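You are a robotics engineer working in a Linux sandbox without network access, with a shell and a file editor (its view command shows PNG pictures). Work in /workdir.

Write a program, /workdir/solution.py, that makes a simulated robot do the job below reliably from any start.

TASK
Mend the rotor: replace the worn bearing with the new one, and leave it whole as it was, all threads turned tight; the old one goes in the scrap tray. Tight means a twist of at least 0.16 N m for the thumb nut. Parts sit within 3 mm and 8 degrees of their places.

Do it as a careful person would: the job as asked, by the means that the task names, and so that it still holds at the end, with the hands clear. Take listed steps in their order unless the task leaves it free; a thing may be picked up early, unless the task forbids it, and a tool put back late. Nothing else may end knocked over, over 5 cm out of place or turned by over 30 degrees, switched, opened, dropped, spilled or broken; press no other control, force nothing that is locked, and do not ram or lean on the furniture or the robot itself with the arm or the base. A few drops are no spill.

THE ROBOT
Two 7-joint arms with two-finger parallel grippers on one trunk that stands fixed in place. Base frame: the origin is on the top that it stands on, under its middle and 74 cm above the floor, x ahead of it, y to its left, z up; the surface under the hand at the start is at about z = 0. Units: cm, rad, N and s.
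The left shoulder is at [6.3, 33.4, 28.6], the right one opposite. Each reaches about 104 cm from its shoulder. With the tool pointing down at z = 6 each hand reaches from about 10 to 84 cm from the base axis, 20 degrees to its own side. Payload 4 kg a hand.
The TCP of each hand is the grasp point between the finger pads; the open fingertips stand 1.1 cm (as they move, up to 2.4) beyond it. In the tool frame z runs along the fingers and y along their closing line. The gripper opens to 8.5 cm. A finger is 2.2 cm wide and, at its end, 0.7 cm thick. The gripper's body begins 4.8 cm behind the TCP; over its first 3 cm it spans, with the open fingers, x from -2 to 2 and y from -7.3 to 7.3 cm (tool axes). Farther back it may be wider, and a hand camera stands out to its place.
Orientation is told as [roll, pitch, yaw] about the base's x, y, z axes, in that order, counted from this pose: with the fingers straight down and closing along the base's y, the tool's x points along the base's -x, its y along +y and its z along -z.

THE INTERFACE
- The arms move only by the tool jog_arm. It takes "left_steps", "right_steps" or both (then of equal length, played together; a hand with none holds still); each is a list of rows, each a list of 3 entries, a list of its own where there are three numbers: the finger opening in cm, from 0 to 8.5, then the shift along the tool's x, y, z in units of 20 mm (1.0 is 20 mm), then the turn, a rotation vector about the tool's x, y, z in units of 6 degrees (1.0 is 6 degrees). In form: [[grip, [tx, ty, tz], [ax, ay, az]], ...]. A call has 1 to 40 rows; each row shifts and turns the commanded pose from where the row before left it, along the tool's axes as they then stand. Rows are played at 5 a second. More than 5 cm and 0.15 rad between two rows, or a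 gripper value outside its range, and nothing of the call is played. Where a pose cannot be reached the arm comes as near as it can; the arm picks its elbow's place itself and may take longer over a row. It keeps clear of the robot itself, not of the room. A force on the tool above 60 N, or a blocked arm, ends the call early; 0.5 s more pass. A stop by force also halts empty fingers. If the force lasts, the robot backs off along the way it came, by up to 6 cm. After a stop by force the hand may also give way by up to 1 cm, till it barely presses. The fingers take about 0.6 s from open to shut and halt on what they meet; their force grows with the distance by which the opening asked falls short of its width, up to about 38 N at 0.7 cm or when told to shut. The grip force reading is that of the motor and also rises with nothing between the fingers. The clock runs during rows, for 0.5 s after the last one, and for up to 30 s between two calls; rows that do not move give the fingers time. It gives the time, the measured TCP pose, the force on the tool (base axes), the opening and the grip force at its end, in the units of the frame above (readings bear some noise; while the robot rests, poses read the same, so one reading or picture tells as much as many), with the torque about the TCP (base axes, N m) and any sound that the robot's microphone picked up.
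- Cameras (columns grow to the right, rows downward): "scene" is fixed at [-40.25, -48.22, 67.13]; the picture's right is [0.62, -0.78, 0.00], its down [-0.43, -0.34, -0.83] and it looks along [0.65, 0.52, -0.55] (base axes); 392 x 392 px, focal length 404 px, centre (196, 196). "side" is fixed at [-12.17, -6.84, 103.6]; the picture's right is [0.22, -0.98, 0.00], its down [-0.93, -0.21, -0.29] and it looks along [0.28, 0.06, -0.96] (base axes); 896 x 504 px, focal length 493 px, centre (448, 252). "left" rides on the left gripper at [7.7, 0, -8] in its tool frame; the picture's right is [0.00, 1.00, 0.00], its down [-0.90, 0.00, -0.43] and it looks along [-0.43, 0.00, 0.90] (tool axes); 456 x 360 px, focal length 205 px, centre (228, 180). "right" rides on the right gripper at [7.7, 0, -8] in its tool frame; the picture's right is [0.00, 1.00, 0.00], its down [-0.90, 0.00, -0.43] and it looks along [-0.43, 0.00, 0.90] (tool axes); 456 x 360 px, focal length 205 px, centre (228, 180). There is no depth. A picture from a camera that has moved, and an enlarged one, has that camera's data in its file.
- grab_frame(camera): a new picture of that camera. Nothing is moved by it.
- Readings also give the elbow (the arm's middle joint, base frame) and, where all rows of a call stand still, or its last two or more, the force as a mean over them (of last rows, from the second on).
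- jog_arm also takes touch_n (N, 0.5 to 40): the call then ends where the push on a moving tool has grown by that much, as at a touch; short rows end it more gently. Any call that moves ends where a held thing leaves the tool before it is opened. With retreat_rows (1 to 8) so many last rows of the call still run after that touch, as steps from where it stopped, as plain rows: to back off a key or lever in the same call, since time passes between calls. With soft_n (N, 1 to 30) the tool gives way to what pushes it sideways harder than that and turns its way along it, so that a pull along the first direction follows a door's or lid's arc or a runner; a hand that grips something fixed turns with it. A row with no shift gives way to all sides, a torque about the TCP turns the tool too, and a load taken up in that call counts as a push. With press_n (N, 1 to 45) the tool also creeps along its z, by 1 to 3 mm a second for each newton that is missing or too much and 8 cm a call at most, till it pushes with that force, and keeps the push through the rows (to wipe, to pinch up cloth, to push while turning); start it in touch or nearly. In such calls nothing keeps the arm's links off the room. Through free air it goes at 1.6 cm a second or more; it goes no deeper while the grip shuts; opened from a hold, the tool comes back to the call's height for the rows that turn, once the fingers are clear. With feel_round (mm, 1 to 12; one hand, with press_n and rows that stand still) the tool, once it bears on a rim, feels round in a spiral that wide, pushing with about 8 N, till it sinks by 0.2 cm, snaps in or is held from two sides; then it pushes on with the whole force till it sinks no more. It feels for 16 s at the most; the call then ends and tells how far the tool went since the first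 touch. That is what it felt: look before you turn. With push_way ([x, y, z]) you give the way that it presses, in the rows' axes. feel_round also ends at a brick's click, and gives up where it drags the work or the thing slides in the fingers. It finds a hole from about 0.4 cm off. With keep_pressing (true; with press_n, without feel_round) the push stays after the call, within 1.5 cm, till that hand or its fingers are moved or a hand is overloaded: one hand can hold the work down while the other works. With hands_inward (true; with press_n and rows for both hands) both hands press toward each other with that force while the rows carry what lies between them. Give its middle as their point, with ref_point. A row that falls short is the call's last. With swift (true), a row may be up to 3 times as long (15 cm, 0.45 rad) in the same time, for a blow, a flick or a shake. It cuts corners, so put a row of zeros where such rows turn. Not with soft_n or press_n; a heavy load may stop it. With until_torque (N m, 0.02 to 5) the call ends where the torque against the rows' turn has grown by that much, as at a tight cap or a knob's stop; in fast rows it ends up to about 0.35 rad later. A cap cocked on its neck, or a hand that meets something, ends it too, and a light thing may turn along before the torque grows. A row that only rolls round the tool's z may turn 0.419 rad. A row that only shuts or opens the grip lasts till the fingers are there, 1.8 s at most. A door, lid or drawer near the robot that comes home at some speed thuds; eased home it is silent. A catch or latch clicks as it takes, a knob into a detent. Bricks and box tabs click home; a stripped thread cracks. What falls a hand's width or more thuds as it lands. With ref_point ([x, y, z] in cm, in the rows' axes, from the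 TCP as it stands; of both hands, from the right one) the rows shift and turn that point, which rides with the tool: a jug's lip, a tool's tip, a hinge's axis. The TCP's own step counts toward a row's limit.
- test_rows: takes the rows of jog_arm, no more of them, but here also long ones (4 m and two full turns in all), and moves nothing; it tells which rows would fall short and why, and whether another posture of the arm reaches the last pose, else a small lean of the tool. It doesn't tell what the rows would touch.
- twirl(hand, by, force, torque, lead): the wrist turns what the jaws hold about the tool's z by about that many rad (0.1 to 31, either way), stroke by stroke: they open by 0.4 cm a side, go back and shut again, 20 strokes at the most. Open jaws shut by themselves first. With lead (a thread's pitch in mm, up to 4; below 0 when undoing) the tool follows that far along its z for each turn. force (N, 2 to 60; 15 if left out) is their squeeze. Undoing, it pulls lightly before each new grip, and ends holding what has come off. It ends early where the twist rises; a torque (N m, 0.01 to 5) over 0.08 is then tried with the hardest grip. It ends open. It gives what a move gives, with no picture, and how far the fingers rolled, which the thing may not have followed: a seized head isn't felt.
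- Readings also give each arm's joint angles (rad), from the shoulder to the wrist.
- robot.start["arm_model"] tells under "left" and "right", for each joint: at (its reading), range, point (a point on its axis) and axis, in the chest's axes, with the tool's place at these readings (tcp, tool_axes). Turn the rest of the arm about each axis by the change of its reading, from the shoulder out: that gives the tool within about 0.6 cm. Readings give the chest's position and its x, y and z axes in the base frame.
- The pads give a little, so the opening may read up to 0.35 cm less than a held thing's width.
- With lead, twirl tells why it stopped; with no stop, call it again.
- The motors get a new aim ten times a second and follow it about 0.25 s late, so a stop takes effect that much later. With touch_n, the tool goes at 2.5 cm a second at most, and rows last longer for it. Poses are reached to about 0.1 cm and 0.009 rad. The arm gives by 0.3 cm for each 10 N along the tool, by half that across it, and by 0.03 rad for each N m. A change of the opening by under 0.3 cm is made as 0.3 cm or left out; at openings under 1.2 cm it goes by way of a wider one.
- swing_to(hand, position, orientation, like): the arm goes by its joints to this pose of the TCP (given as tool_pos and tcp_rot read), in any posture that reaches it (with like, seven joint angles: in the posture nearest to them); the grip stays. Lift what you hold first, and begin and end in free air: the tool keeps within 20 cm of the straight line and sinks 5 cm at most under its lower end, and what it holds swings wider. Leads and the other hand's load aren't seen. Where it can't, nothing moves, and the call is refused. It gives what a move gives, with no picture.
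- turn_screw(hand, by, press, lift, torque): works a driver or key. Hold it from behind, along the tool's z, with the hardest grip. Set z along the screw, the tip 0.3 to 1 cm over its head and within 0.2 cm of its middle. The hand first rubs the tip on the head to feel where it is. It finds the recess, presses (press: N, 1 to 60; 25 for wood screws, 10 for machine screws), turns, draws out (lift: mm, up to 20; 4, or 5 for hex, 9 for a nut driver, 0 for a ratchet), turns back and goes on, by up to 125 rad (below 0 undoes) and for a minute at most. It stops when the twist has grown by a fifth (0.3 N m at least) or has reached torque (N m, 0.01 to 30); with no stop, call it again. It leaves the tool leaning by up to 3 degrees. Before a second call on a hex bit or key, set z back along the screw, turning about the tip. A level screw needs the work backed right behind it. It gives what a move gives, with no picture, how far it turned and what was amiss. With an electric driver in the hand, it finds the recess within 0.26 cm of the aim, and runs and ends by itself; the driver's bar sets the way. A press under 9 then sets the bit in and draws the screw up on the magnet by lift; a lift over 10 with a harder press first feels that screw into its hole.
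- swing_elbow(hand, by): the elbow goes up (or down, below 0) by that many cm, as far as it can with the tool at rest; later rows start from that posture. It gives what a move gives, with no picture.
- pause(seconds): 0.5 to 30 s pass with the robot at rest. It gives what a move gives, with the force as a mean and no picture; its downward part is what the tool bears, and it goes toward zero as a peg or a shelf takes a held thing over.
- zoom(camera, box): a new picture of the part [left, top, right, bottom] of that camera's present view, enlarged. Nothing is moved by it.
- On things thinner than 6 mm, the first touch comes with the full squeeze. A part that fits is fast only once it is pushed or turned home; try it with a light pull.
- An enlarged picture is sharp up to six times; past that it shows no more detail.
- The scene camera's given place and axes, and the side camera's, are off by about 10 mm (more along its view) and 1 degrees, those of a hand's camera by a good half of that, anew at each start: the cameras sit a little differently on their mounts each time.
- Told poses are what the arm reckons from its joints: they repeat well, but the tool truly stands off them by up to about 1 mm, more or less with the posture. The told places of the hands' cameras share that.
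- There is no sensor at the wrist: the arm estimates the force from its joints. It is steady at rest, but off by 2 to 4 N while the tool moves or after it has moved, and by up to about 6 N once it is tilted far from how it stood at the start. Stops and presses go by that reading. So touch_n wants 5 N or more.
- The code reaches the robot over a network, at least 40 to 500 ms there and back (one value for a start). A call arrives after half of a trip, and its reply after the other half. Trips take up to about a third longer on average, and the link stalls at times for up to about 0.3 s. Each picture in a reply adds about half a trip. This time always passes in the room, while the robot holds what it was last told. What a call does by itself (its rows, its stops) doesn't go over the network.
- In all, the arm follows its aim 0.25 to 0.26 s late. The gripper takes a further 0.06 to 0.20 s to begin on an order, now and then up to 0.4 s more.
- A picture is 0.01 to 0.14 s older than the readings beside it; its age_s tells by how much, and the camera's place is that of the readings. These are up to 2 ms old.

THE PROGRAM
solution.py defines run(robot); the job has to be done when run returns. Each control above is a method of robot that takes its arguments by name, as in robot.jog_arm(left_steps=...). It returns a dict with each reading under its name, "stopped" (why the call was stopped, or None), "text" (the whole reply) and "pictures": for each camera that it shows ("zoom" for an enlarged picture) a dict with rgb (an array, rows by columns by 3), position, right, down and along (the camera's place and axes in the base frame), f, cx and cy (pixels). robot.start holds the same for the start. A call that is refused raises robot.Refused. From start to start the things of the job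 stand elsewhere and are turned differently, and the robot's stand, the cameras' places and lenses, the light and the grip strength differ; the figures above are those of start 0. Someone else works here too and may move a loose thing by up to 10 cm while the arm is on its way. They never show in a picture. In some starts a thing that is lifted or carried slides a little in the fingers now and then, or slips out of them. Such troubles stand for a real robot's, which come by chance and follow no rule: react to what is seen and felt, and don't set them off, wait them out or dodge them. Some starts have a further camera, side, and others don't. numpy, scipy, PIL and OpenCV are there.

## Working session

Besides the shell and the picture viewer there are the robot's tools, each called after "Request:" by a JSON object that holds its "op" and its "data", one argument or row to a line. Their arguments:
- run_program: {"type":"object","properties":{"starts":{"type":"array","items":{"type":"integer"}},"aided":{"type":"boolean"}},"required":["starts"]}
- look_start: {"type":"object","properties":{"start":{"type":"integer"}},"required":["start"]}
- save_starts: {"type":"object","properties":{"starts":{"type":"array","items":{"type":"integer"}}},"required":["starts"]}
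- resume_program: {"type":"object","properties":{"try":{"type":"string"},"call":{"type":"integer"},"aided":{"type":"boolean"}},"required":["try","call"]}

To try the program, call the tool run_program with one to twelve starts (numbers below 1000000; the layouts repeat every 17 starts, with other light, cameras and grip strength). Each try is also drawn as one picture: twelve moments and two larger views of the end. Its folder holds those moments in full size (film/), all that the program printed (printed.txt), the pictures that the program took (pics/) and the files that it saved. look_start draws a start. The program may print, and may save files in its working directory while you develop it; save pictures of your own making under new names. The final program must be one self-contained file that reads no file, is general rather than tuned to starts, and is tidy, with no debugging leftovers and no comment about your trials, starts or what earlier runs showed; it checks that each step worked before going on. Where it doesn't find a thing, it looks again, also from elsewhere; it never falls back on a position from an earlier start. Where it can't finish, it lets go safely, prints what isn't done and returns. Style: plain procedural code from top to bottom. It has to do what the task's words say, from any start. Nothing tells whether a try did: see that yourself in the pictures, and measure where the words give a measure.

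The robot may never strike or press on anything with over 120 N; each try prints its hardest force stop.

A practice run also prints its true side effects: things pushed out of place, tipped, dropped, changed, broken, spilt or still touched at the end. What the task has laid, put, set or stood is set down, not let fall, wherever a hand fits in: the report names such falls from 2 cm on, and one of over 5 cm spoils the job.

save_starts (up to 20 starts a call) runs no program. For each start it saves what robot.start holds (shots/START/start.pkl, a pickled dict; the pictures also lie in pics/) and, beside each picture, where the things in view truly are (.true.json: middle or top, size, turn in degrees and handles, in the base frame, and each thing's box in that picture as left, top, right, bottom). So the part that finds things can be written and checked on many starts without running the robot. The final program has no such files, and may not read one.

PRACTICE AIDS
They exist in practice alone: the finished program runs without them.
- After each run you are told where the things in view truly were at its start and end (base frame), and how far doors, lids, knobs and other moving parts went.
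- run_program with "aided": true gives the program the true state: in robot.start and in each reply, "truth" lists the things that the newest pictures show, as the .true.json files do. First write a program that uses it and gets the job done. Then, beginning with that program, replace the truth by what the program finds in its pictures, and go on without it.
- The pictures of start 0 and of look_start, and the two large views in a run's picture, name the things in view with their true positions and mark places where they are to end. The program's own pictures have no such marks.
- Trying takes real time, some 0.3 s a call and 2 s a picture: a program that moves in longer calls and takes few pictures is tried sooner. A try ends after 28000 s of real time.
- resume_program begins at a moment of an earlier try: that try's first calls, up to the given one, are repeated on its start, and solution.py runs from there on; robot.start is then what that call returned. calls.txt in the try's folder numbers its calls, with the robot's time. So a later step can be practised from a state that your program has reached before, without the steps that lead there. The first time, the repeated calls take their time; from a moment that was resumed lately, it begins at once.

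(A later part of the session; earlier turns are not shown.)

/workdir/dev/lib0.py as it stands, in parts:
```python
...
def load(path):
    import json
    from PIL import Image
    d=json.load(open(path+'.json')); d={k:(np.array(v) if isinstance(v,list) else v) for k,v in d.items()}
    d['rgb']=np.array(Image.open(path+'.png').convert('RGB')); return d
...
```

```bash
cd /workdir; cat dev/sim.py; cat dev/sim.sh; cat dev/tail.py; cat dev/ed.py
```

```text
"""Kinematic test of the planner on synthetic layouts: sim.py SEED [patch]; seeds below 17 are the real layouts."""
import sys, pickle, glob, os, io, contextlib, time; sys.path[:0]=['/workdir','/workdir/dev']
seed=int(sys.argv[1]); OUT=f'/tmp/sim/{seed}'; os.makedirs(OUT,exist_ok=True); os.chdir(OUT)
import numpy as np, cv2, importlib.util
from types import SimpleNamespace as NS
from scipy.spatial.transform import Rotation
spec=importlib.util.spec_from_file_location('m',os.environ.get('PROG','/workdir/solution.py')); m=importlib.util.module_from_spec(spec); spec.loader.exec_module(m)
H,UP=m.heading,m.UP
REAL=pickle.load(open('/workdir/dev/real_layouts.pkl','rb'))
def Rz(a): return Rotation.from_euler('z',a,degrees=True).as_matrix()
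def seg(P,a,b):
    d=b-a; s=np.clip((P-a)@d/max(d@d,1e-9),0,1); return np.linalg.norm(P-a-s[...,None]*d,axis=-1)
def box(P,c,ax,half):
    q=abs((P-c)@ax)-half; return np.linalg.norm(np.maximum(q,0),axis=-1)+np.minimum(q.max(-1),0)
def flat(c,yaw,half): return lambda P: box(P*[1,1,0],c*[1,1,0],Rz(yaw),np.r_[half,9])
def sample_layout(rng):
    while 1:
        leaf=np.array([rng.uniform(36,42.5) if rng.random()<.85 else rng.uniform(28,36),rng.uniform(-13,13),0]); ly=-90+rng.uniform(-12,12)
        tray=np.array([rng.uniform(3,19),rng.uniform(14,34) if rng.random()<.9 else rng.uniform(4,14),0]); ty=-90+rng.uniform(-45,45)
        new=np.array([rng.uniform(-5,23),rng.uniform(-27,12),0])
        L,T=flat(leaf,ly,[21,9.7]),flat(tray,ty,[6,4.5])
        ring=tray+np.array([[x,y,0] for x in np.linspace(-6,6,5) for y in np.linspace(-4.5,4.5,5)])@Rz(ty).T
        rot=lambda P: np.minimum(seg(P,-14*H(90.),14*H(90.))-1.7,np.linalg.norm(P,axis=-1)-6)
        if L(ring).min()<1 or L(new)<5 or T(new)<3.5 or rot(new)<2 or np.linalg.norm(ring,axis=1).min()<9: continue
        if (leaf+np.array([[x,y,0] for x in(-21,21) for y in(-9.7,9.7)])@Rz(ly).T)[:,0].max()>53.5: continue
        odd=seed%4!=0
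        c=[(x,y,a) for x in np.arange(-9.8,26,5) for y in range(-30,31,5) for a in ((0,45,-45,180,180,135,-135) if seed<37 else {1:(180,),2:(45,-45),3:(0,) if seed%12==3 else (45,-45,135,-135)}[seed%4])] if odd else [(-9.8,y,0) for y in (5,5,5,-5,0,10,-10)]
        for i in rng.permutation(len(c)):
            x,y,a=c[i]; O=np.array([x,y,0.]); R=Rz(a); feet=O+np.array([[0,0,0],[6,33,0],[6,-33,0]])@R.T
            B=lambda P:(P-O)@R
            if (feet[:,0]<-12.5).any() or (feet[:,0]>46).any() or (abs(feet[:,1])>58).any(): continue
            if min(L(feet).min(),T(feet).min(),np.linalg.norm(feet-new,axis=1).min()-2.1)<6.2 or np.linalg.norm(feet,axis=1).min()<9.2: continue
            if np.linalg.norm(feet-[40.5,-50,0],axis=1).min()<12: continue
            if seg(feet,-14*H(90.),14*H(90.)).min()<8.8: continue
            rb=-13*H(115.)
            if seg(feet[1:],rb,-rb).min()<5.2: continue
            if B(np.zeros(3))[0]<3 or B(new)[0]<-1 or B(tray)[0]<0 or np.linalg.norm(O)>28: continue
            if (O+R@m.MAST_HEAD)[0]>48: continue
            return NS(O=O,a=a,leaf=leaf,ly=ly,tray=tray,ty=ty,new=new,ry=25 if rng.random()<.85 else 2)
def fk(st,h,q): return m.arm_at(NS(robot=NS(start=st),hand=h),q)
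def links(P): return np.vstack([np.linspace(P[1],P[3],9),np.linspace(P[3],P[5],7)[1:],np.linspace(P[5],P[5]+(P[7]-P[5])*.62,5)[1:]])
def world_gaps(W,P):
    """true distances of base-frame points to the things that the program doesn't model exactly"""
    Q=P@W.R.T+W.O; ax=Rz(W.ly); back=Rz(W.ly+90)[:,0]; up=back*19.3+UP*26.5; n=up/np.linalg.norm(up)
    board=box(Q,W.leaf+13.25*UP,np.column_stack([ax[:,0],n,np.cross(ax[:,0],n)]),np.array([21,16.4,.15]))
    return dict(leaf=np.minimum(board,box(Q,W.leaf,ax,np.array([21,9.65,.3]))),wall=np.minimum(54-Q[...,0],67-Q[...,1]),
                tub=np.maximum(np.linalg.norm((Q-[40.5,-50,0])[...,:2],axis=-1)-5.9,Q[...,2]-11))
rng=np.random.default_rng(seed)
while 1:
    W=NS(**REAL[seed]) if seed<17 else sample_layout(rng); W.R=Rz(W.a); B=lambda P:(P-W.O)@W.R
    for n in [seed] if seed<17 else rng.permutation(34):
        st=pickle.load(open(f'/workdir/shots/{n}/start.pkl','rb'))
        P=np.vstack([np.vstack([links(fk(st,h,st[h+'_joint angles'])[0]),st[h+'_tool_pos']]) for h in('left','right')])
        mid=(st['left_tool_pos'][1]+st['right_tool_pos'][1])/2
        if seed<17 or (min(v.min() for v in world_gaps(W,P).values())>6 and abs(mid-B(np.zeros(3))[1]-2)<22): break
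    else: continue
    break
if seed>=17:
    r=REAL[n%17]
    for c in('scene','side'):
        if c in st['pictures']: st['pictures'][c]['position']=B(Rz(r['a'])@st['pictures'][c]['position']+r['O'])
    if rng.random()<.5: st['pictures'].pop('side',None)
S=B(np.zeros(3)); wy=m.wrapped(90-W.a,180); YAW={m.WASH:wy,m.RINSE:wy+W.ry}; NEWP=B(W.new); TRAYP=NS(face=B(W.tray)+2.6*UP,yaw=W.ty-W.a)
HEAD=(np.array([-19,-7,90.]),np.array([-19,7,90.]))
def render(h,rob):
    p,A=rob.pose(h); lens=m._S.job.lenses[h]; o=p+A@lens.origin; ax=A@lens.axes; k=2
    u,v=np.meshgrid((np.arange(228)+.5)*k-228,(np.arange(180)+.5)*k-180); d=(np.stack([u/205,v/205,1+0*u],-1)@ax.T)@W.R.T; ow=W.R@o+W.O
    img=np.full((180,228,3),70,np.uint8); dep=np.full((180,228),1e3)
    def plane(c,a1,a2,h1,h2,col):
        nn=np.cross(a1,a2); t=((c-ow)@nn)/(d@nn+1e-12); Q=ow+d*t[...,None]-c
        ok=(t>0)&(t<dep)&(abs(Q@a1)<h1)&(abs(Q@a2)<h2); dep[ok]=t[ok]; img[ok]=col
    X,Y,Z=np.eye(3); back=Rz(W.ly+90)[:,0]; up=back*19.3+UP*26.5
    plane(np.array([17.5,0,0]),X,Y,35,65,60); plane(54*X+100*Z,Y,Z,300,100,140); plane(67*Y+100*Z,X,Z,300,100,140); plane(np.array([10,-115,0]),X,Y,45,40,160)
    plane(W.leaf+13.25*UP,Rz(W.ly)[:,0],up/np.linalg.norm(up),21,16.4,(200,195,180)); plane(W.leaf+.2*UP,Rz(W.ly)[:,0],back,21,9.65,(170,165,150))
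    for z in(.4,1.5,2.6): plane(W.tray+z*UP,Rz(W.ty)[:,0],Rz(W.ty)[:,1],6,4.5,(160,30,30))
    sp=[(q,4.4,200 if q[2]<45 or seed%5==1 and seed>17 else 85) for hh in('left','right') for P in [fk(st,hh,rob.r[hh+'_joint angles'])[0]] for q in np.vstack([np.linspace(P[0]*[1,1,0],P[1],9),links(P)[:15 if hh==h else 99]])]
    sp+=[(B(np.array([40.5,-50,z])),5.6,190) for z in(2,6)]+[(np.array([0,0,2.]),5,80),(NEWP+.6*UP,2.1,(30,50,160)),(S,5,130)]
    for nm,pl in m._S.job.places.items() if len(m._S.job.places)>3 else [(nm,NS(face=S+m.PARTS[nm].top*UP,yaw=YAW.get(nm,0))) for nm in m.STACK]:
        if nm in m.PARTS: sp+=[(pl.face+q[:3],q[3],150) for q in m.part_spheres(nm,pl.yaw)]
    for q,r,col in sp:
        c=W.R@q+W.O-ow; dd=(d*d).sum(-1); t=d@c/dd; ok=(t>0)&(t<dep+r)&(c@c-t*t*dd<r*r); img[ok]=col; dep[ok]=np.minimum(dep[ok],t[ok])
    return dict(rgb=cv2.resize(img,(456,360)),position=o,right=ax[:,0],down=ax[:,1],along=ax[:,2],f=205,cx=228,cy=180)
MIN={}; stat=NS(swings=0,limit=0,rej=0,oor=0,bad=[])
def note(k,v,j,rob):
    if v<MIN.get(k,(99,))[0]: MIN[k]=(round(float(v),1),m._S.n,j.held.name if j.held else '')
MARGIN=float(os.environ.get('MARGIN',1.0))
class R:
    class Refused(Exception): pass
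    def __init__(s): s.start=st; s.r=dict(st,stopped=None,text='',clock=0); s.w=8.5
    def pose(s,h): return np.array(s.r[h+'_tool_pos'],float), Rotation.from_euler('xyz',s.r[h+'_tcp_rot']).as_matrix()@m.attitude(180)
    def put(s,h,p,A,q):
        s.r=dict(s.r); s.r[h+'_tool_pos']=p.tolist(); s.r[h+'_tcp_rot']=Rotation.from_matrix(A@m.attitude(180).T).as_euler('xyz').tolist()
        s.r[h+'_joint angles']=list(q); s.r[h+'_elbow']=fk(st,h,q)[0][3].round(1).tolist()
    def others(s,h):
        o='left' if h=='right' else 'right'; P=fk(st,o,s.r[o+'_joint angles'])[0]
        return [(P[0]*[1,1,0],P[1],4.6),(P[1],P[3],4.5),(P[3],P[5],4.3),(P[5],P[7],4.0)]
    def selfgap(s,h,P,p,A,oth):
        hs=m.hand_spheres(5); hs=hs[hs[:,2]<-6]; pts=np.vstack([links(P)[4:],p+hs[:,:3]@A.T]); r=np.r_[np.full(15,4.3),hs[:,3]]
        g=np.min([seg(pts,a,b)-rr for a,b,rr in oth],0)-r
        b=np.min([m.mast_gaps(pts),seg(pts,*HEAD)-5,seg(pts,*m.MAST_BAR)-2],0)-r; b[:8]+=2   # the elbow can dodge
        own=(seg(pts,P[0]*[1,1,0],P[1])-4.6-r)[11:]+1
        return g.min(),min(b.min(),own.min())
    def watch(s,j,P,p,A,g):
        pts,r=m.hand_spheres(max(g,j.held.width if j.held else 0)),None
        if j.held:
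            ld=m.part_spheres(j.held.name,-j.held.skew); ld[:,:3]=j.held.offset+ld[:,:3]@m.attitude(0,j.held.tilt); pts=np.vstack([pts,ld])
        r=np.r_[pts[:,3],np.full(19,4.3)]; pts=np.vstack([p+pts[:,:3]@A.T,links(P)])
        for k,v in world_gaps(W,pts).items(): note(k,(v-r).min(),j,s)
        if p[2]>19.2 and j.spindle is not None and np.linalg.norm((p+A@(j.held.offset if j.held else np.zeros(3))-S)[:2])>1:
            t=m.supposing(j,spindle=S,places=j.places or {nm:NS(face=S+m.PARTS[nm].top*UP,yaw=YAW.get(nm,0)) for nm in m.STACK})
            note('room',(m.gaps(t,pts[:-19],[])-r[:-19]).min(),j,s)
    def play(s,h,rows,real):
        p,A=s.pose(h); j=m.supposing(m._S.job,hand=h); q=np.array(s.r[h+'_joint angles']); rg=np.array(st['arm_model'][h]['range']); oth=s.others(h)
        g0=np.minimum(s.selfgap(h,fk(st,h,q)[0],p,A,oth),MARGIN)-.05
        for i,(g,t,a) in enumerate(rows):
            k=int(max(np.linalg.norm(t)*2/4,np.linalg.norm(a)*6/10))+1; p0,A0=p,A
            for f in np.arange(1,k+1)/k:
                p1=p0+A0@np.array(t)*2*f; A1=A0@Rotation.from_rotvec(np.radians(np.array(a)*6*f)).as_matrix()
                q1=m.solve_joints(j,q,p1,A1); lim=(q1<rg[:,0])|(q1>rg[:,1])
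                if lim.any(): q1=m.solve_joints(j,np.clip(q1,rg[:,0],rg[:,1]),p1,A1,~lim)
                P,Ln=fk(st,h,q1); miss=np.linalg.norm(P[7]-p1)>1 or Rotation.from_matrix(A1@Ln[7:]).magnitude()>.06
                gs=s.selfgap(h,P,p1,A1,oth)
                why='joint at its end' if miss or ((q1<rg[:,0]-.05)|(q1>rg[:,1]+.05)).any() else 'other arm' if gs[0]<g0[0] else 'body' if gs[1]<g0[1] else None
                if why: return p,A,q,f'(row {i}: {why})'
                p,A,q=p1,A1,q1
                if real: s.watch(j,P,p,A,g)
        return p,A,q,None
    def jog_arm(s,left_steps=None,right_steps=None,**k):
        h='left' if left_steps else 'right'; s.r=dict(s.r,stopped=None); rows=left_steps or right_steps; assert len(rows)<=40
        for g,t,a in rows:
            assert np.linalg.norm(t)*2<=5 and 0<=g<=8.5
            assert np.radians(np.linalg.norm(a)*6)<=(0.15 if np.hypot(*a[:2])>1e-3 else 0.419),a
        p,A,q,bad=s.play(h,rows,True); stat.oor+=bool(bad); j=m._S.job
        s.r['text']='out of reach '+bad if bad else ''
        if k.get('touch_n')==5 and not bad:
            w=W.R@(p+A@(j.held.offset if j.held else 1.5*np.eye(3)[2]))+W.O
            if -17.5-.7*(not j.held)<w[0]<52.5 and abs(w[1])<65: p[2]+=0.6; s.r['stopped']='touch'
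        s.put(h,p,A,q); s.r[h+'_width']=g if g else s.w; s.r['clock']+=0.5+0.2*len(rows)
        s.r[h+'_moment']=[0,0,0.3 if g==0 else 0]; s.r[h+'_grasp_force']=30
        return s.r
    def test_rows(s,left_steps=None,right_steps=None):
        bad=s.play('left' if left_steps else 'right',left_steps or right_steps,False)[3]; stat.rej+=bool(bad)
        return {'text':bad or 'every row is in reach'}
    def swing_to(s,hand,position,orientation,like):
        j=m._S.job; p,A=np.array(position),Rotation.from_euler('xyz',orientation).as_matrix()@m.attitude(180); q=np.array(like); q0=np.array(s.r[hand+'_joint angles']); rg=np.array(st['arm_model'][hand]['range'])
        for _ in range(3): q=m.solve_joints(j,q,p,A)
        if ((q<rg[:,0])|(q>rg[:,1])).any() or min(s.selfgap(hand,fk(st,hand,q)[0],p,A,s.others(hand)))<1: raise s.Refused('range')
        for f in np.linspace(0,1,7): P,Ln=fk(st,hand,q0+(q-q0)*f); s.watch(j,P,P[7],Ln[7:].T,j.opening)
        stat.swings+=1; s.put(hand,p,A,q); s.r['clock']+=2; s.r['text']=''; return s.r
    def grab_frame(s,camera):
        f=sys._getframe()
        while f and f.f_code.co_name!='look_down': f=f.f_back
        return {'pictures':{camera:render(camera,s)} if f else st['pictures'],'text':''}
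    def zoom(s,camera,box): return {'pictures':{'zoom':st['pictures'][camera]},'text':''}
rob=R()
def after(name,fn):
    f=getattr(m,name); setattr(m,name,lambda job,*a,**k: fn(f,job,*a,**k))
def grip(f,job,hold): rob.w=hold.width; return f(job,hold)
after('grip',grip)
def let_go(f,job):
    nm=job.held.name; f(job); pl=job.places[nm]
    if not m.on_spindle(job,pl):
        sp=m.part_spheres(nm,pl.yaw); w=W.R@pl.face+W.O; g=min((v-sp[:,3]).min() for v in world_gaps(W,pl.face+sp[:,:3]).values())
        note('edge',min(w[0]+17.5,52.5-w[0],65-abs(w[1]))-m.PARTS[nm].radius,job,rob)
        if g<0: stat.bad.append('laid on sth '+nm)
after('let_go',let_go)
m.find_face=lambda job,view,name,guess,search: guess
m.arm_yaw=lambda job,views,name,face,guess=None,span=0: YAW[name] if guess is None else guess
m.find_tray=lambda job,view,guess: NS(**vars(TRAYP))
def sight(job,s,search): s.append(0); job.spindle=S; job.mount_fault[job.hand]=np.zeros(6)
m.sight_nut=sight
m.best_spots=lambda job,views,name: [{m.NUT:S,m.TRAY:TRAYP.face,m.NEW:NEWP+1.2*UP}.get(name,S)]
cnt=[0]
def free(job): cnt[0]+=1; return cnt[0]==4
m.nut_is_free=free
_nj=m.new_job
def nj(robot): j=_nj(robot); m._S.job=j; j.white={h:np.ones(3,np.float32) for h in('left','right','scene','side')}; return j
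m.new_job=nj
_dump=m._dump; m._pk=NS(dump=lambda *a:0)
if len(sys.argv)>2: exec(open(sys.argv[2]).read())
out=io.StringIO()
with contextlib.redirect_stdout(out): m.run(rob)
j=m._S.job; txt=out.getvalue().strip().replace('\n',' | ')
d={k:v for k,v in vars(j).items() if k not in('robot','reply','overviews')}; d.update(W=W,S=S,NEWP=NEWP,TRAYP=TRAYP,YAW=YAW); pickle.dump(d,open('end.pkl','wb'))
flags=[f'{k}={v}' for k,v in MIN.items() if v[0]<{'room':.6,'edge':0}.get(k,1.0)]+stat.bad
ok='mended' in txt
line=f"{seed:4d} {'ok  ' if ok and not flags else 'RISK' if ok else 'FAIL'} stand({W.O[0]:.0f},{W.O[1]:.0f},{W.a:.0f}) S({S[0]:.0f},{S[1]:.0f}) {j.hand[0]} t={rob.r['clock']:.0f} n={m._S.n} rej={stat.rej} oor={stat.oor} cpu={time.process_time():.0f} {' '.join(flags)} {txt.replace('The rotor is mended and the worn bearing lies in the scrap tray.','').split('Not done')[0][-260:]}"
open('line.txt','w').write(line+'\n'); print(line)
#!/bin/bash
# sim.sh SEEDS...   (PROG=file, PATCH=file)
export OMP_NUM_THREADS=1 OPENBLAS_NUM_THREADS=1
cp ${PROG:-/workdir/solution.py} /tmp/prog_$$.py; export PROG=/tmp/prog_$$.py
printf '%s\n' "$@" | xargs -P2 -I{} bash -c 'timeout 900 python3 /workdir/dev/sim.py {} $PATCH 2>&1 | tail -3 | cut -c1-420'


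# ======== DEV ONLY ========
import time as _t, pickle as _pk, traceback as _tb
np.set_printoptions(precision=2, suppress=True, linewidth=200)
_S = SimpleNamespace(depth=0, truth={}, t0=_t.time(), n=0, job=None, clock=0)
_F = open('log.txt', 'w')
def _log(*a): print(f'{_S.clock:6.1f} #{_S.n:<4d}' + '  ' * _S.depth, *a, flush=True, file=_F)
def _short(v):
    if isinstance(v, SimpleNamespace):
        if hasattr(v, 'rgb'): return f'<view {v.camera}>'
        if hasattr(v, 'skew'): return f'<hold {v.name} t{v.tilt} a{v.along} s{v.skew}>'
        if hasattr(v, 'face'): return f'<place {v.face} {v.yaw:.1f}>'
    if isinstance(v, np.ndarray) and v.size > 6: return f'<{v.shape}>'
    if isinstance(v, list) and v and isinstance(v[0], tuple): return f'[{len(v)}]'
    if isinstance(v, list): return '[' + ','.join(_short(x) for x in v[:3]) + ']'
    if isinstance(v, tuple): return '(' + ','.join(_short(x) for x in v[:3]) + ')'
    if isinstance(v, float): return f'{v:.2f}'
    if callable(v): return v.__name__
    return str(v)
def _true(name):
    t = _S.truth.get(name)
    return '' if not t else f"TRUE {t.get('centre', t.get('top'))} yaw {t['yaw']} tilt {t.get('tilt')}"
def _wrap(name, enter=False, extra=None):
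    f = globals()[name]
    def g(job, *a, **k):
        _S.job = job
        txt = name + '(' + ', '.join(_short(x) for x in a) + ''.join(f', {x}={_short(y)}' for x, y in k.items()) + ')'
        if enter: _log(txt)
        _S.depth += 1
        try: r = f(job, *a, **k)
        finally: _S.depth -= 1
        if not enter or extra or r is not None: _log(('  end ' + name if enter else txt), '->', _short(r), extra(job, r, *a) if extra else '')
        return r
    g.__name__ = name; globals()[name] = g
def _state(job, *a):
    return f"p={reading(job,'tool_pos')} F={reading(job,'contact_force')} M={reading(job,'moment')} w={reading(job,'width')} g={reading(job,'grasp_force')} " + (_true(job.held.name) if job.held else '')
def _fit(j, s):
    nut = at_height(j.spindle, SPINDLE_TOP)
    return f'S={j.spindle[:2]} ' + ' '.join(str(np.round(100 * (back_project(j, v, p, SPINDLE_TOP) - nut)[:2]).astype(int)) for v, p in s) if len(s) > 7 else ''
def _dump(job, *a):
    d = {k: v for k, v in vars(job).items() if k not in ('robot', 'reply')}
    d['reply'] = {k: v for k, v in job.reply.items() if k != 'pictures'}; d['truth'] = _S.truth
    _pk.dump(d, open('job.pkl', 'wb')); return ''
for _n in 'carry take pick locate find_again undo_nut start_nut tighten_nut check_rotor stand_aside scrap lay_aside mount'.split(): _wrap(_n, True)
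_wrap('survey', True, lambda j, r: f"S={j.spindle} {_true(NUT)} fault={j.mount_fault[j.hand]*[1,1,1,100,100,100]} rinse {j.seats[RINSE].yaw} {_true(RINSE)} wash {j.seats[WASH].yaw} {_true(WASH)}" + _dump(j))
_wrap('update_map', False, _dump); _wrap('slide_on', True); _wrap('centre_over_spindle', False, _state); _wrap('plan', True, _dump)
_wrap('hand_cost'); _wrap('change_hands', True); _wrap('choose_hold'); _wrap('fit_camera', False, lambda j, r, s: _fit(j, s)); _wrap('feel_table'); _wrap('nut_is_free', False, _state)
_wrap('choose_strokes', False, lambda j, r: f'{_short(j.holds[NUT])} {np.array(j.stroke)}')
_wrap('choose_spot', False, lambda j, r, h, *a: _short(j.spots.get(h.name)))
_wrap('find_face', False, lambda j, r, v, n, *a: _true(n)); _wrap('arm_yaw', False, lambda j, r, v, n, *a: _true(n))
_wrap('find_tray', False, lambda j, r, *a: _true(TRAY))
_wrap('lower', False, _state); _wrap('grip', False, _state); _wrap('turn_hand', False, lambda j, r, *a: (_state(j) if j.held else '') + (f" q={reading(j,'joint angles')}" if j.holds[NUT].tilt else ''))
_wrap('let_go', False, lambda j, r: f"Mz={reading(j,'moment')[2]} " + ' '.join(f'{n}: {_true(n)}' for n, p in list(j.places.items())[-1:]))
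_wrap('approach', False, lambda j, r, *a: f"q={reading(j,'joint angles')}")
class _Robot:
    def __init__(s, robot): s._r = robot; s.start = robot.start; s.Refused = robot.Refused; s._note(robot.start)
    def _note(s, r):
        _S.clock = r.get('clock', _S.clock)
        for t in r.get('truth', []) or []: _S.truth[t['name']] = t
    def __getattr__(s, name):
        def call(**k):
            try: r = getattr(s._r, name)(**k)
            except s.Refused as e: _log('   REFUSED', name, str(e)[:200]); raise
            _S.n += 1; s._note(r)
            ex = [l[:170] for l in r['text'].split('\n') if l and not l.startswith(('left_', 'right_', 'chest', 'clock', 'right joints', 'left joints', 'truth'))]
            if name == 'test_rows':
                if 'every row is in reach' not in r['text']: _log('   test:', r['text'][r['text'].find('('):][:110].replace('\n', ' '))
            elif name == 'swing_to':
                j = _S.job; h = j.hand
                _log('   elbow', j.reply[h + '_elbow'], '->', r[h + '_elbow'], 'dp', np.subtract(r[h + '_tool_pos'], j.pos), 'dt', round(r['clock'] - j.reply['clock'], 1), np.array(j.reply[h + '_joint angles']), np.array(r[h + '_joint angles']), ex[:1])
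            elif name in ('jog_arm', 'swing_to'):
                ex = [l for l in ex if 'as much as was asked' not in l and not l.startswith(('hardest press', 'stops so far'))]
                if ex: _log('   !!', name, ex)
            return r
        return call
_run = run
def run(robot):
    try: _run(_Robot(robot))
    except Exception: print(_tb.format_exc())
    _log('END real', round(_t.time() - _S.t0), 'cpu', round(_t.process_time()))
    for n in list(PARTS) + [TRAY]: _log(n, _true(n))
def sub(path, old, new, count=1):
    s=open(path).read()
    assert s.count(old)>=1, (path, old)
    assert count!=1 or s.count(old)==1, ('multi', old)
    open(path,'w').write(s.replace(old,new))
def func(path, name, new):
    s=open(path).read()
    i=s.index(f'def {name}('); j=s.find('\n\n\n',i)
    if j<0: j=len(s)-1
    open(path,'w').write(s[:i]+new.strip('\n')+s[j:])
A,B,C,D=[f'/workdir/src/{n}.py' for n in ('a_head','b_see','c_plan','d_job')]
T='/workdir/dev/tail.py'
```

```bash
cd /workdir; cat dev/ld.py; for d in runs/0{17,19,24,25}_start*; do s=${d#*start}; h=$(grep -m1 -o "change_hands([a-z]*" $d/log.txt | cut -d'(' -f2); S=$(grep -m1 -o "end survey -> None S=\[[^]]*\]" $d/log.txt | cut -d= -f2); echo "$s $((s%17)) $h $S"; done | sort -k2,2n | awk '{print}' | head -60; ls shots
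```

```text
import pickle, json, glob, re, sys
import numpy as np
from PIL import Image
sys.path.insert(0,'/workdir')
for n in ('a_head','b_see','c_plan','d_job'): exec(open(f'/workdir/src/{n}.py').read())
np.set_printoptions(precision=2,suppress=True,linewidth=200)
def ldjob(run):
    d=pickle.load(open(f'/workdir/runs/{run}/job.pkl','rb')); return SimpleNamespace(**d)
def ldview(job,run,num):
    f=glob.glob(f'/workdir/runs/{run}/pics/{num:03d}_*.png')[0] if isinstance(num,int) else num
    p=json.load(open(f[:-4]+'.json')); p['rgb']=np.array(Image.open(f).convert('RGB'))
    cam=f[:-4].split('_')[-1]
    return make_view(job,p,job.hand if cam=='zoom' else cam)
102 0 left [ 9.75 -4.93  0.  ]
51 0 left [ 9.84 -5.03  0.  ]
103 1 left [ 9.78 -5.    0.  ]
52 1 left [ 9.84 -4.97  0.  ]
104 2 left [ 9.85 -4.99  0.  ]
105 3 left [ 10.39 -24.94   0.  ]
122 3 left [ 10.47 -24.88   0.  ]
54 3 left [ 10.4  -24.92   0.  ]
71 3 left [ 10.42 -24.9    0.  ]
88 3 left [ 10.47 -24.86   0.  ]
106 4 left [ 9.82 -5.01  0.  ]
55 4 left [ 9.78 -4.94  0.  ]
72 4 left [ 9.8  -5.05  0.  ]
107 5 left [ 9.82 -4.91  0.  ]
56 5 left [ 9.85 -5.    0.  ]
73 5 left [ 9.82 -5.12  0.  ]
108 6 right [15.26  9.97  0.  ]
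74 6 right [15.18  9.96  0.  ]
109 7 right [9.86 4.98 0.  ]
75 7 right [9.81 4.98 0.  ]
110 8 left [ 9.77 -4.96  0.  ]
59 8 left [ 9.72 -4.96  0.  ]
76 8 left [ 9.7  -4.97  0.  ]
111 9 left [15.25 -0.02  0.  ]
77 9 left [15.17  0.01  0.  ]
94 9 left [15.26  0.09  0.  ]
78 10 right [9.82 4.95 0.  ]
95 10 right [9.76 4.9  0.  ]
28 11 left [ 9.81 -4.94  0.  ]
79 11 left [ 9.76 -5.    0.  ]
96 11 left [ 9.88 -5.07  0.  ]
114 12 right [ 3.4  17.81  0.  ]
131 12 right [ 3.44 17.84  0.  ]
63 12 right [ 3.4  17.88  0.  ]
80 12 right [ 3.32 17.86  0.  ]
97 12 right [ 3.42 17.83  0.  ]
115 13 left [9.73 0.03 0.  ]
132 13 right [ 9.85 -0.    0.  ]
64 13 left [ 9.82 -0.11  0.  ]
81 13 right [9.85 0.01 0.  ]
98 13 left [9.79 0.04 0.  ]
65 14 left [ 9.77 -4.97  0.  ]
99 14 left [ 9.79 -4.97  0.  ]
100 15 right [9.92 4.95 0.  ]
66 15 right [9.76 4.95 0.  ]
101 16 left [10.25 -4.98  0.  ]
118 16 left [10.24 -5.03  0.  ]
84 16 left [10.24 -5.06  0.  ]
0
1
10
105
107
11
114
118
12
122
13
131
14
15
16
17
18
19
2
20
21
22
23
24
25
26
27
28
29
3
30
31
32
33
37
4
40
46
5
6
64
7
71
8
80
81
88
9
95
97
```

```bash
cd /workdir; for d in runs/0*_start{80,88,95,97,105,118}; do echo == $d; grep -m1 -A6 "stand_aside" $d/log.txt | cut -c1-260; done; python3 - <<'E'
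import pickle,numpy as np
st=pickle.load(open('/workdir/shots/0/start.pkl','rb'))
print(st['arm_model']['left']['range'], st['arm_model']['right']['range'])
E
```

```text
== runs/019_start80
   0.0 #0      stand_aside()
   4.5 #2           !! jog_arm ['left hand out of reach, approached as far as the arm can: row 12 (row 12: the arm would meet the other arm; short by 1.3 cm and 0.035 rad)']
   4.5 #2    survey()
   5.6 #4         test: (row 1: the arm would meet the other arm; short by 7.8 cm and 0.07 rad; another posture of the arm reaches the
   5.6 #5         test: (row 1: the arm would meet the other arm; short by 7.8 cm and 0.14 rad; another posture of the arm reaches the
   5.6 #6         test: (row 1: the arm would meet the other arm; short by 7.8 cm and 0.0 rad; another posture of the arm reaches the 
   5.6 #7         test: (row 1: the arm would meet the other arm; short by 7.8 cm and 0.14 rad; another posture of the arm reaches the
== runs/023_start80
   0.0 #0      stand_aside()
   4.5 #2           !! jog_arm ['left hand out of reach, approached as far as the arm can: row 12 (row 12: the arm would meet the other arm; short by 1.3 cm and 0.035 rad)']
   4.5 #2    survey()
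   5.6 #4         test: (row 1: the arm would meet the other arm; short by 7.8 cm and 0.07 rad; another posture of the arm reaches the
   5.6 #5         test: (row 1: the arm would meet the other arm; short by 7.8 cm and 0.14 rad; another posture of the arm reaches the
   5.6 #6         test: (row 1: the arm would meet the other arm; short by 7.8 cm and 0.0 rad; another posture of the arm reaches the 
   5.6 #7         test: (row 1: the arm would meet the other arm; short by 7.8 cm and 0.14 rad; another posture of the arm reaches the
== runs/019_start88
   0.0 #0      stand_aside()
   4.9 #2           !! jog_arm ['right hand out of reach, approached as far as the arm can: row 14 (row 14: the arm would meet the other arm; short by 3.9 cm and 0.087 rad)']
   7.4 #3           elbow [1.49, -41.3, 69.59] -> [-2.3, -48.5, 66.8] dp [-27.25  -8.34  30.09] dt 2.5 [ 1.01 -0.23  0.44  1.18 -0.1   1.3  -2.86] [ 1.05 -0.43  0.03  0.5  -0.05  1.51 -2.85] []
   7.4 #3    survey()
  12.1 #9      find_face(<view left>, thumb nut, [ 10.15 -24.55  13.9 ], 1.50) -> [ 10.19 -24.58  13.9 ] 
  12.1 #9      fit_camera([1]) -> None 
  17.4 #15     find_face(<view left>, thumb nut, [ 10.19 -24.58  13.9 ], 1.50) -> [ 10.22 -25.16  13.9 ] 
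== runs/023_start88
   0.0 #0      stand_aside()
   4.7 #2           !! jog_arm ['right hand out of reach, approached as far as the arm can: row 14 (row 14: the arm would meet the other arm; short by 3.9 cm and 0.087 rad)']
   7.2 #3           elbow [1.49, -41.1, 69.59] -> [-2.6, -48.9, 66.6] dp [-27.32  -8.36  29.98] dt 2.5 [ 1.   -0.23  0.43  1.18 -0.11  1.31 -2.86] [ 1.04 -0.44  0.03  0.53 -0.06  1.49 -2.85] []
   7.2 #3    survey()
  11.7 #9      find_face(<view left>, thumb nut, [ 10.11 -24.57  13.9 ], 1.50) -> [ 10.17 -24.59  13.9 ] TRUE [10.5, -24.9, 13.1] yaw -45.0 tilt 0
  11.7 #9      fit_camera([1]) -> None 
  16.9 #15     find_face(<view left>, thumb nut, [ 10.17 -24.59  13.9 ], 1.50) -> [ 10.26 -25.16  13.9 ] TRUE [10.5, -24.9, 13.1] yaw -45.0 tilt 0
== runs/024_start95
   0.0 #0      stand_aside()
   5.1 #2           !! jog_arm ['left hand out of reach, approached as far as the arm can: row 15 (row 15: the arm would meet the other arm; short by 2.3 cm and 0.052 rad)']
   5.1 #2    survey()
   6.2 #4         test: (row 1: the arm would meet the other arm; short by 2.1 cm and 0.017 rad; another posture of the arm reaches th
   6.2 #5         test: (row 1: the arm would meet the other arm; short by 2.1 cm and 0.017 rad; another posture of the arm reaches th
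   6.2 #6         test: (row 1: the arm would meet the other arm; short by 2.1 cm and 0.0 rad; another posture of the arm reaches the 
   6.2 #7         test: (row 1: the arm would meet the other arm; short by 2.1 cm and 0.035 rad; another posture of the arm reaches th
== runs/024_start97
   0.0 #0      stand_aside()
   7.8 #2           !! jog_arm ["left hand out of reach, approached as far as the arm can: row 28 (row 28: the arm would meet the robot's body; short by 1.6 cm and 0.035 rad)"]
   7.8 #2    survey()
  12.6 #8      find_face(<view right>, thumb nut, [ 3.78 17.26 13.9 ], 1.50) -> [ 3.72 17.35 13.9 ] 
  12.6 #8      fit_camera([1]) -> None 
  18.1 #14     find_face(<view right>, thumb nut, [ 3.72 17.35 13.9 ], 1.50) -> [ 2.86 17.97 15.52] 
  18.1 #14     fit_camera([2]) -> None 
== runs/024_start105
   0.0 #0      stand_aside()
   5.2 #2           !! jog_arm ['right hand out of reach, approached as far as the arm can: row 14 (row 14: the arm would meet the other arm; short by 3.0 cm and 0.07 rad)']
   8.2 #3           elbow [-1.2, -38.79, 69.58] -> [-2.8, -48.79, 66.6] dp [-28.3   -5.09  31.75] dt 3.0 [ 0.62 -0.23  0.29  1.23 -0.27  1.31 -2.64] [ 1.03 -0.45  0.03  0.53 -0.06  1.49 -2.62] []
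   8.2 #3    survey()
  13.2 #9      find_face(<view left>, thumb nut, [  9.28 -24.81  13.9 ], 1.50) -> [  9.35 -24.86  13.9 ] 
  13.2 #9      fit_camera([1]) -> None 
  19.6 #15     find_face(<view left>, thumb nut, [  9.35 -24.86  13.9 ], 1.50) -> [ 10.2  -25.45  16.37] 
== runs/025_start118
   0.0 #0      stand_aside()
   1.9 #1           !! jog_arm ['head pan, tilt: [-0.536, 1.182]']
   5.9 #2           !! jog_arm ['right hand out of reach, approached as far as the arm can: row 14 (row 14: the arm would meet the other arm; short by 0.6 cm and 0.017 rad)', 'head pan, tilt: [-0.536, 1.182]']
   5.9 #2    survey()
   7.4 #3         !! jog_arm ['head pan, tilt: [-0.536, 1.182]']
   7.4 #4         test: (row 1: the arm would meet the other arm; short by 4.0 cm and 0.017 rad; another posture of the arm reaches th
   7.4 #5         test: (row 1: the arm would meet the other arm; short by 4.0 cm and 0.052 rad; another posture of the arm reaches th
[[-3.05433, 3.05433], [-2.19911, 2.19911], [-3.05433, 3.05433], [0.03491, 2.53073], [-3.05433, 3.05433], [-2.04204, 2.04204], [-3.05433, 3.05433]] [[-3.05433, 3.05433], [-2.19911, 2.19911], [-3.05433, 3.05433], [0.03491, 2.53073], [-3.05433, 3.05433], [-2.04204, 2.04204], [-3.05433, 3.05433]]
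```

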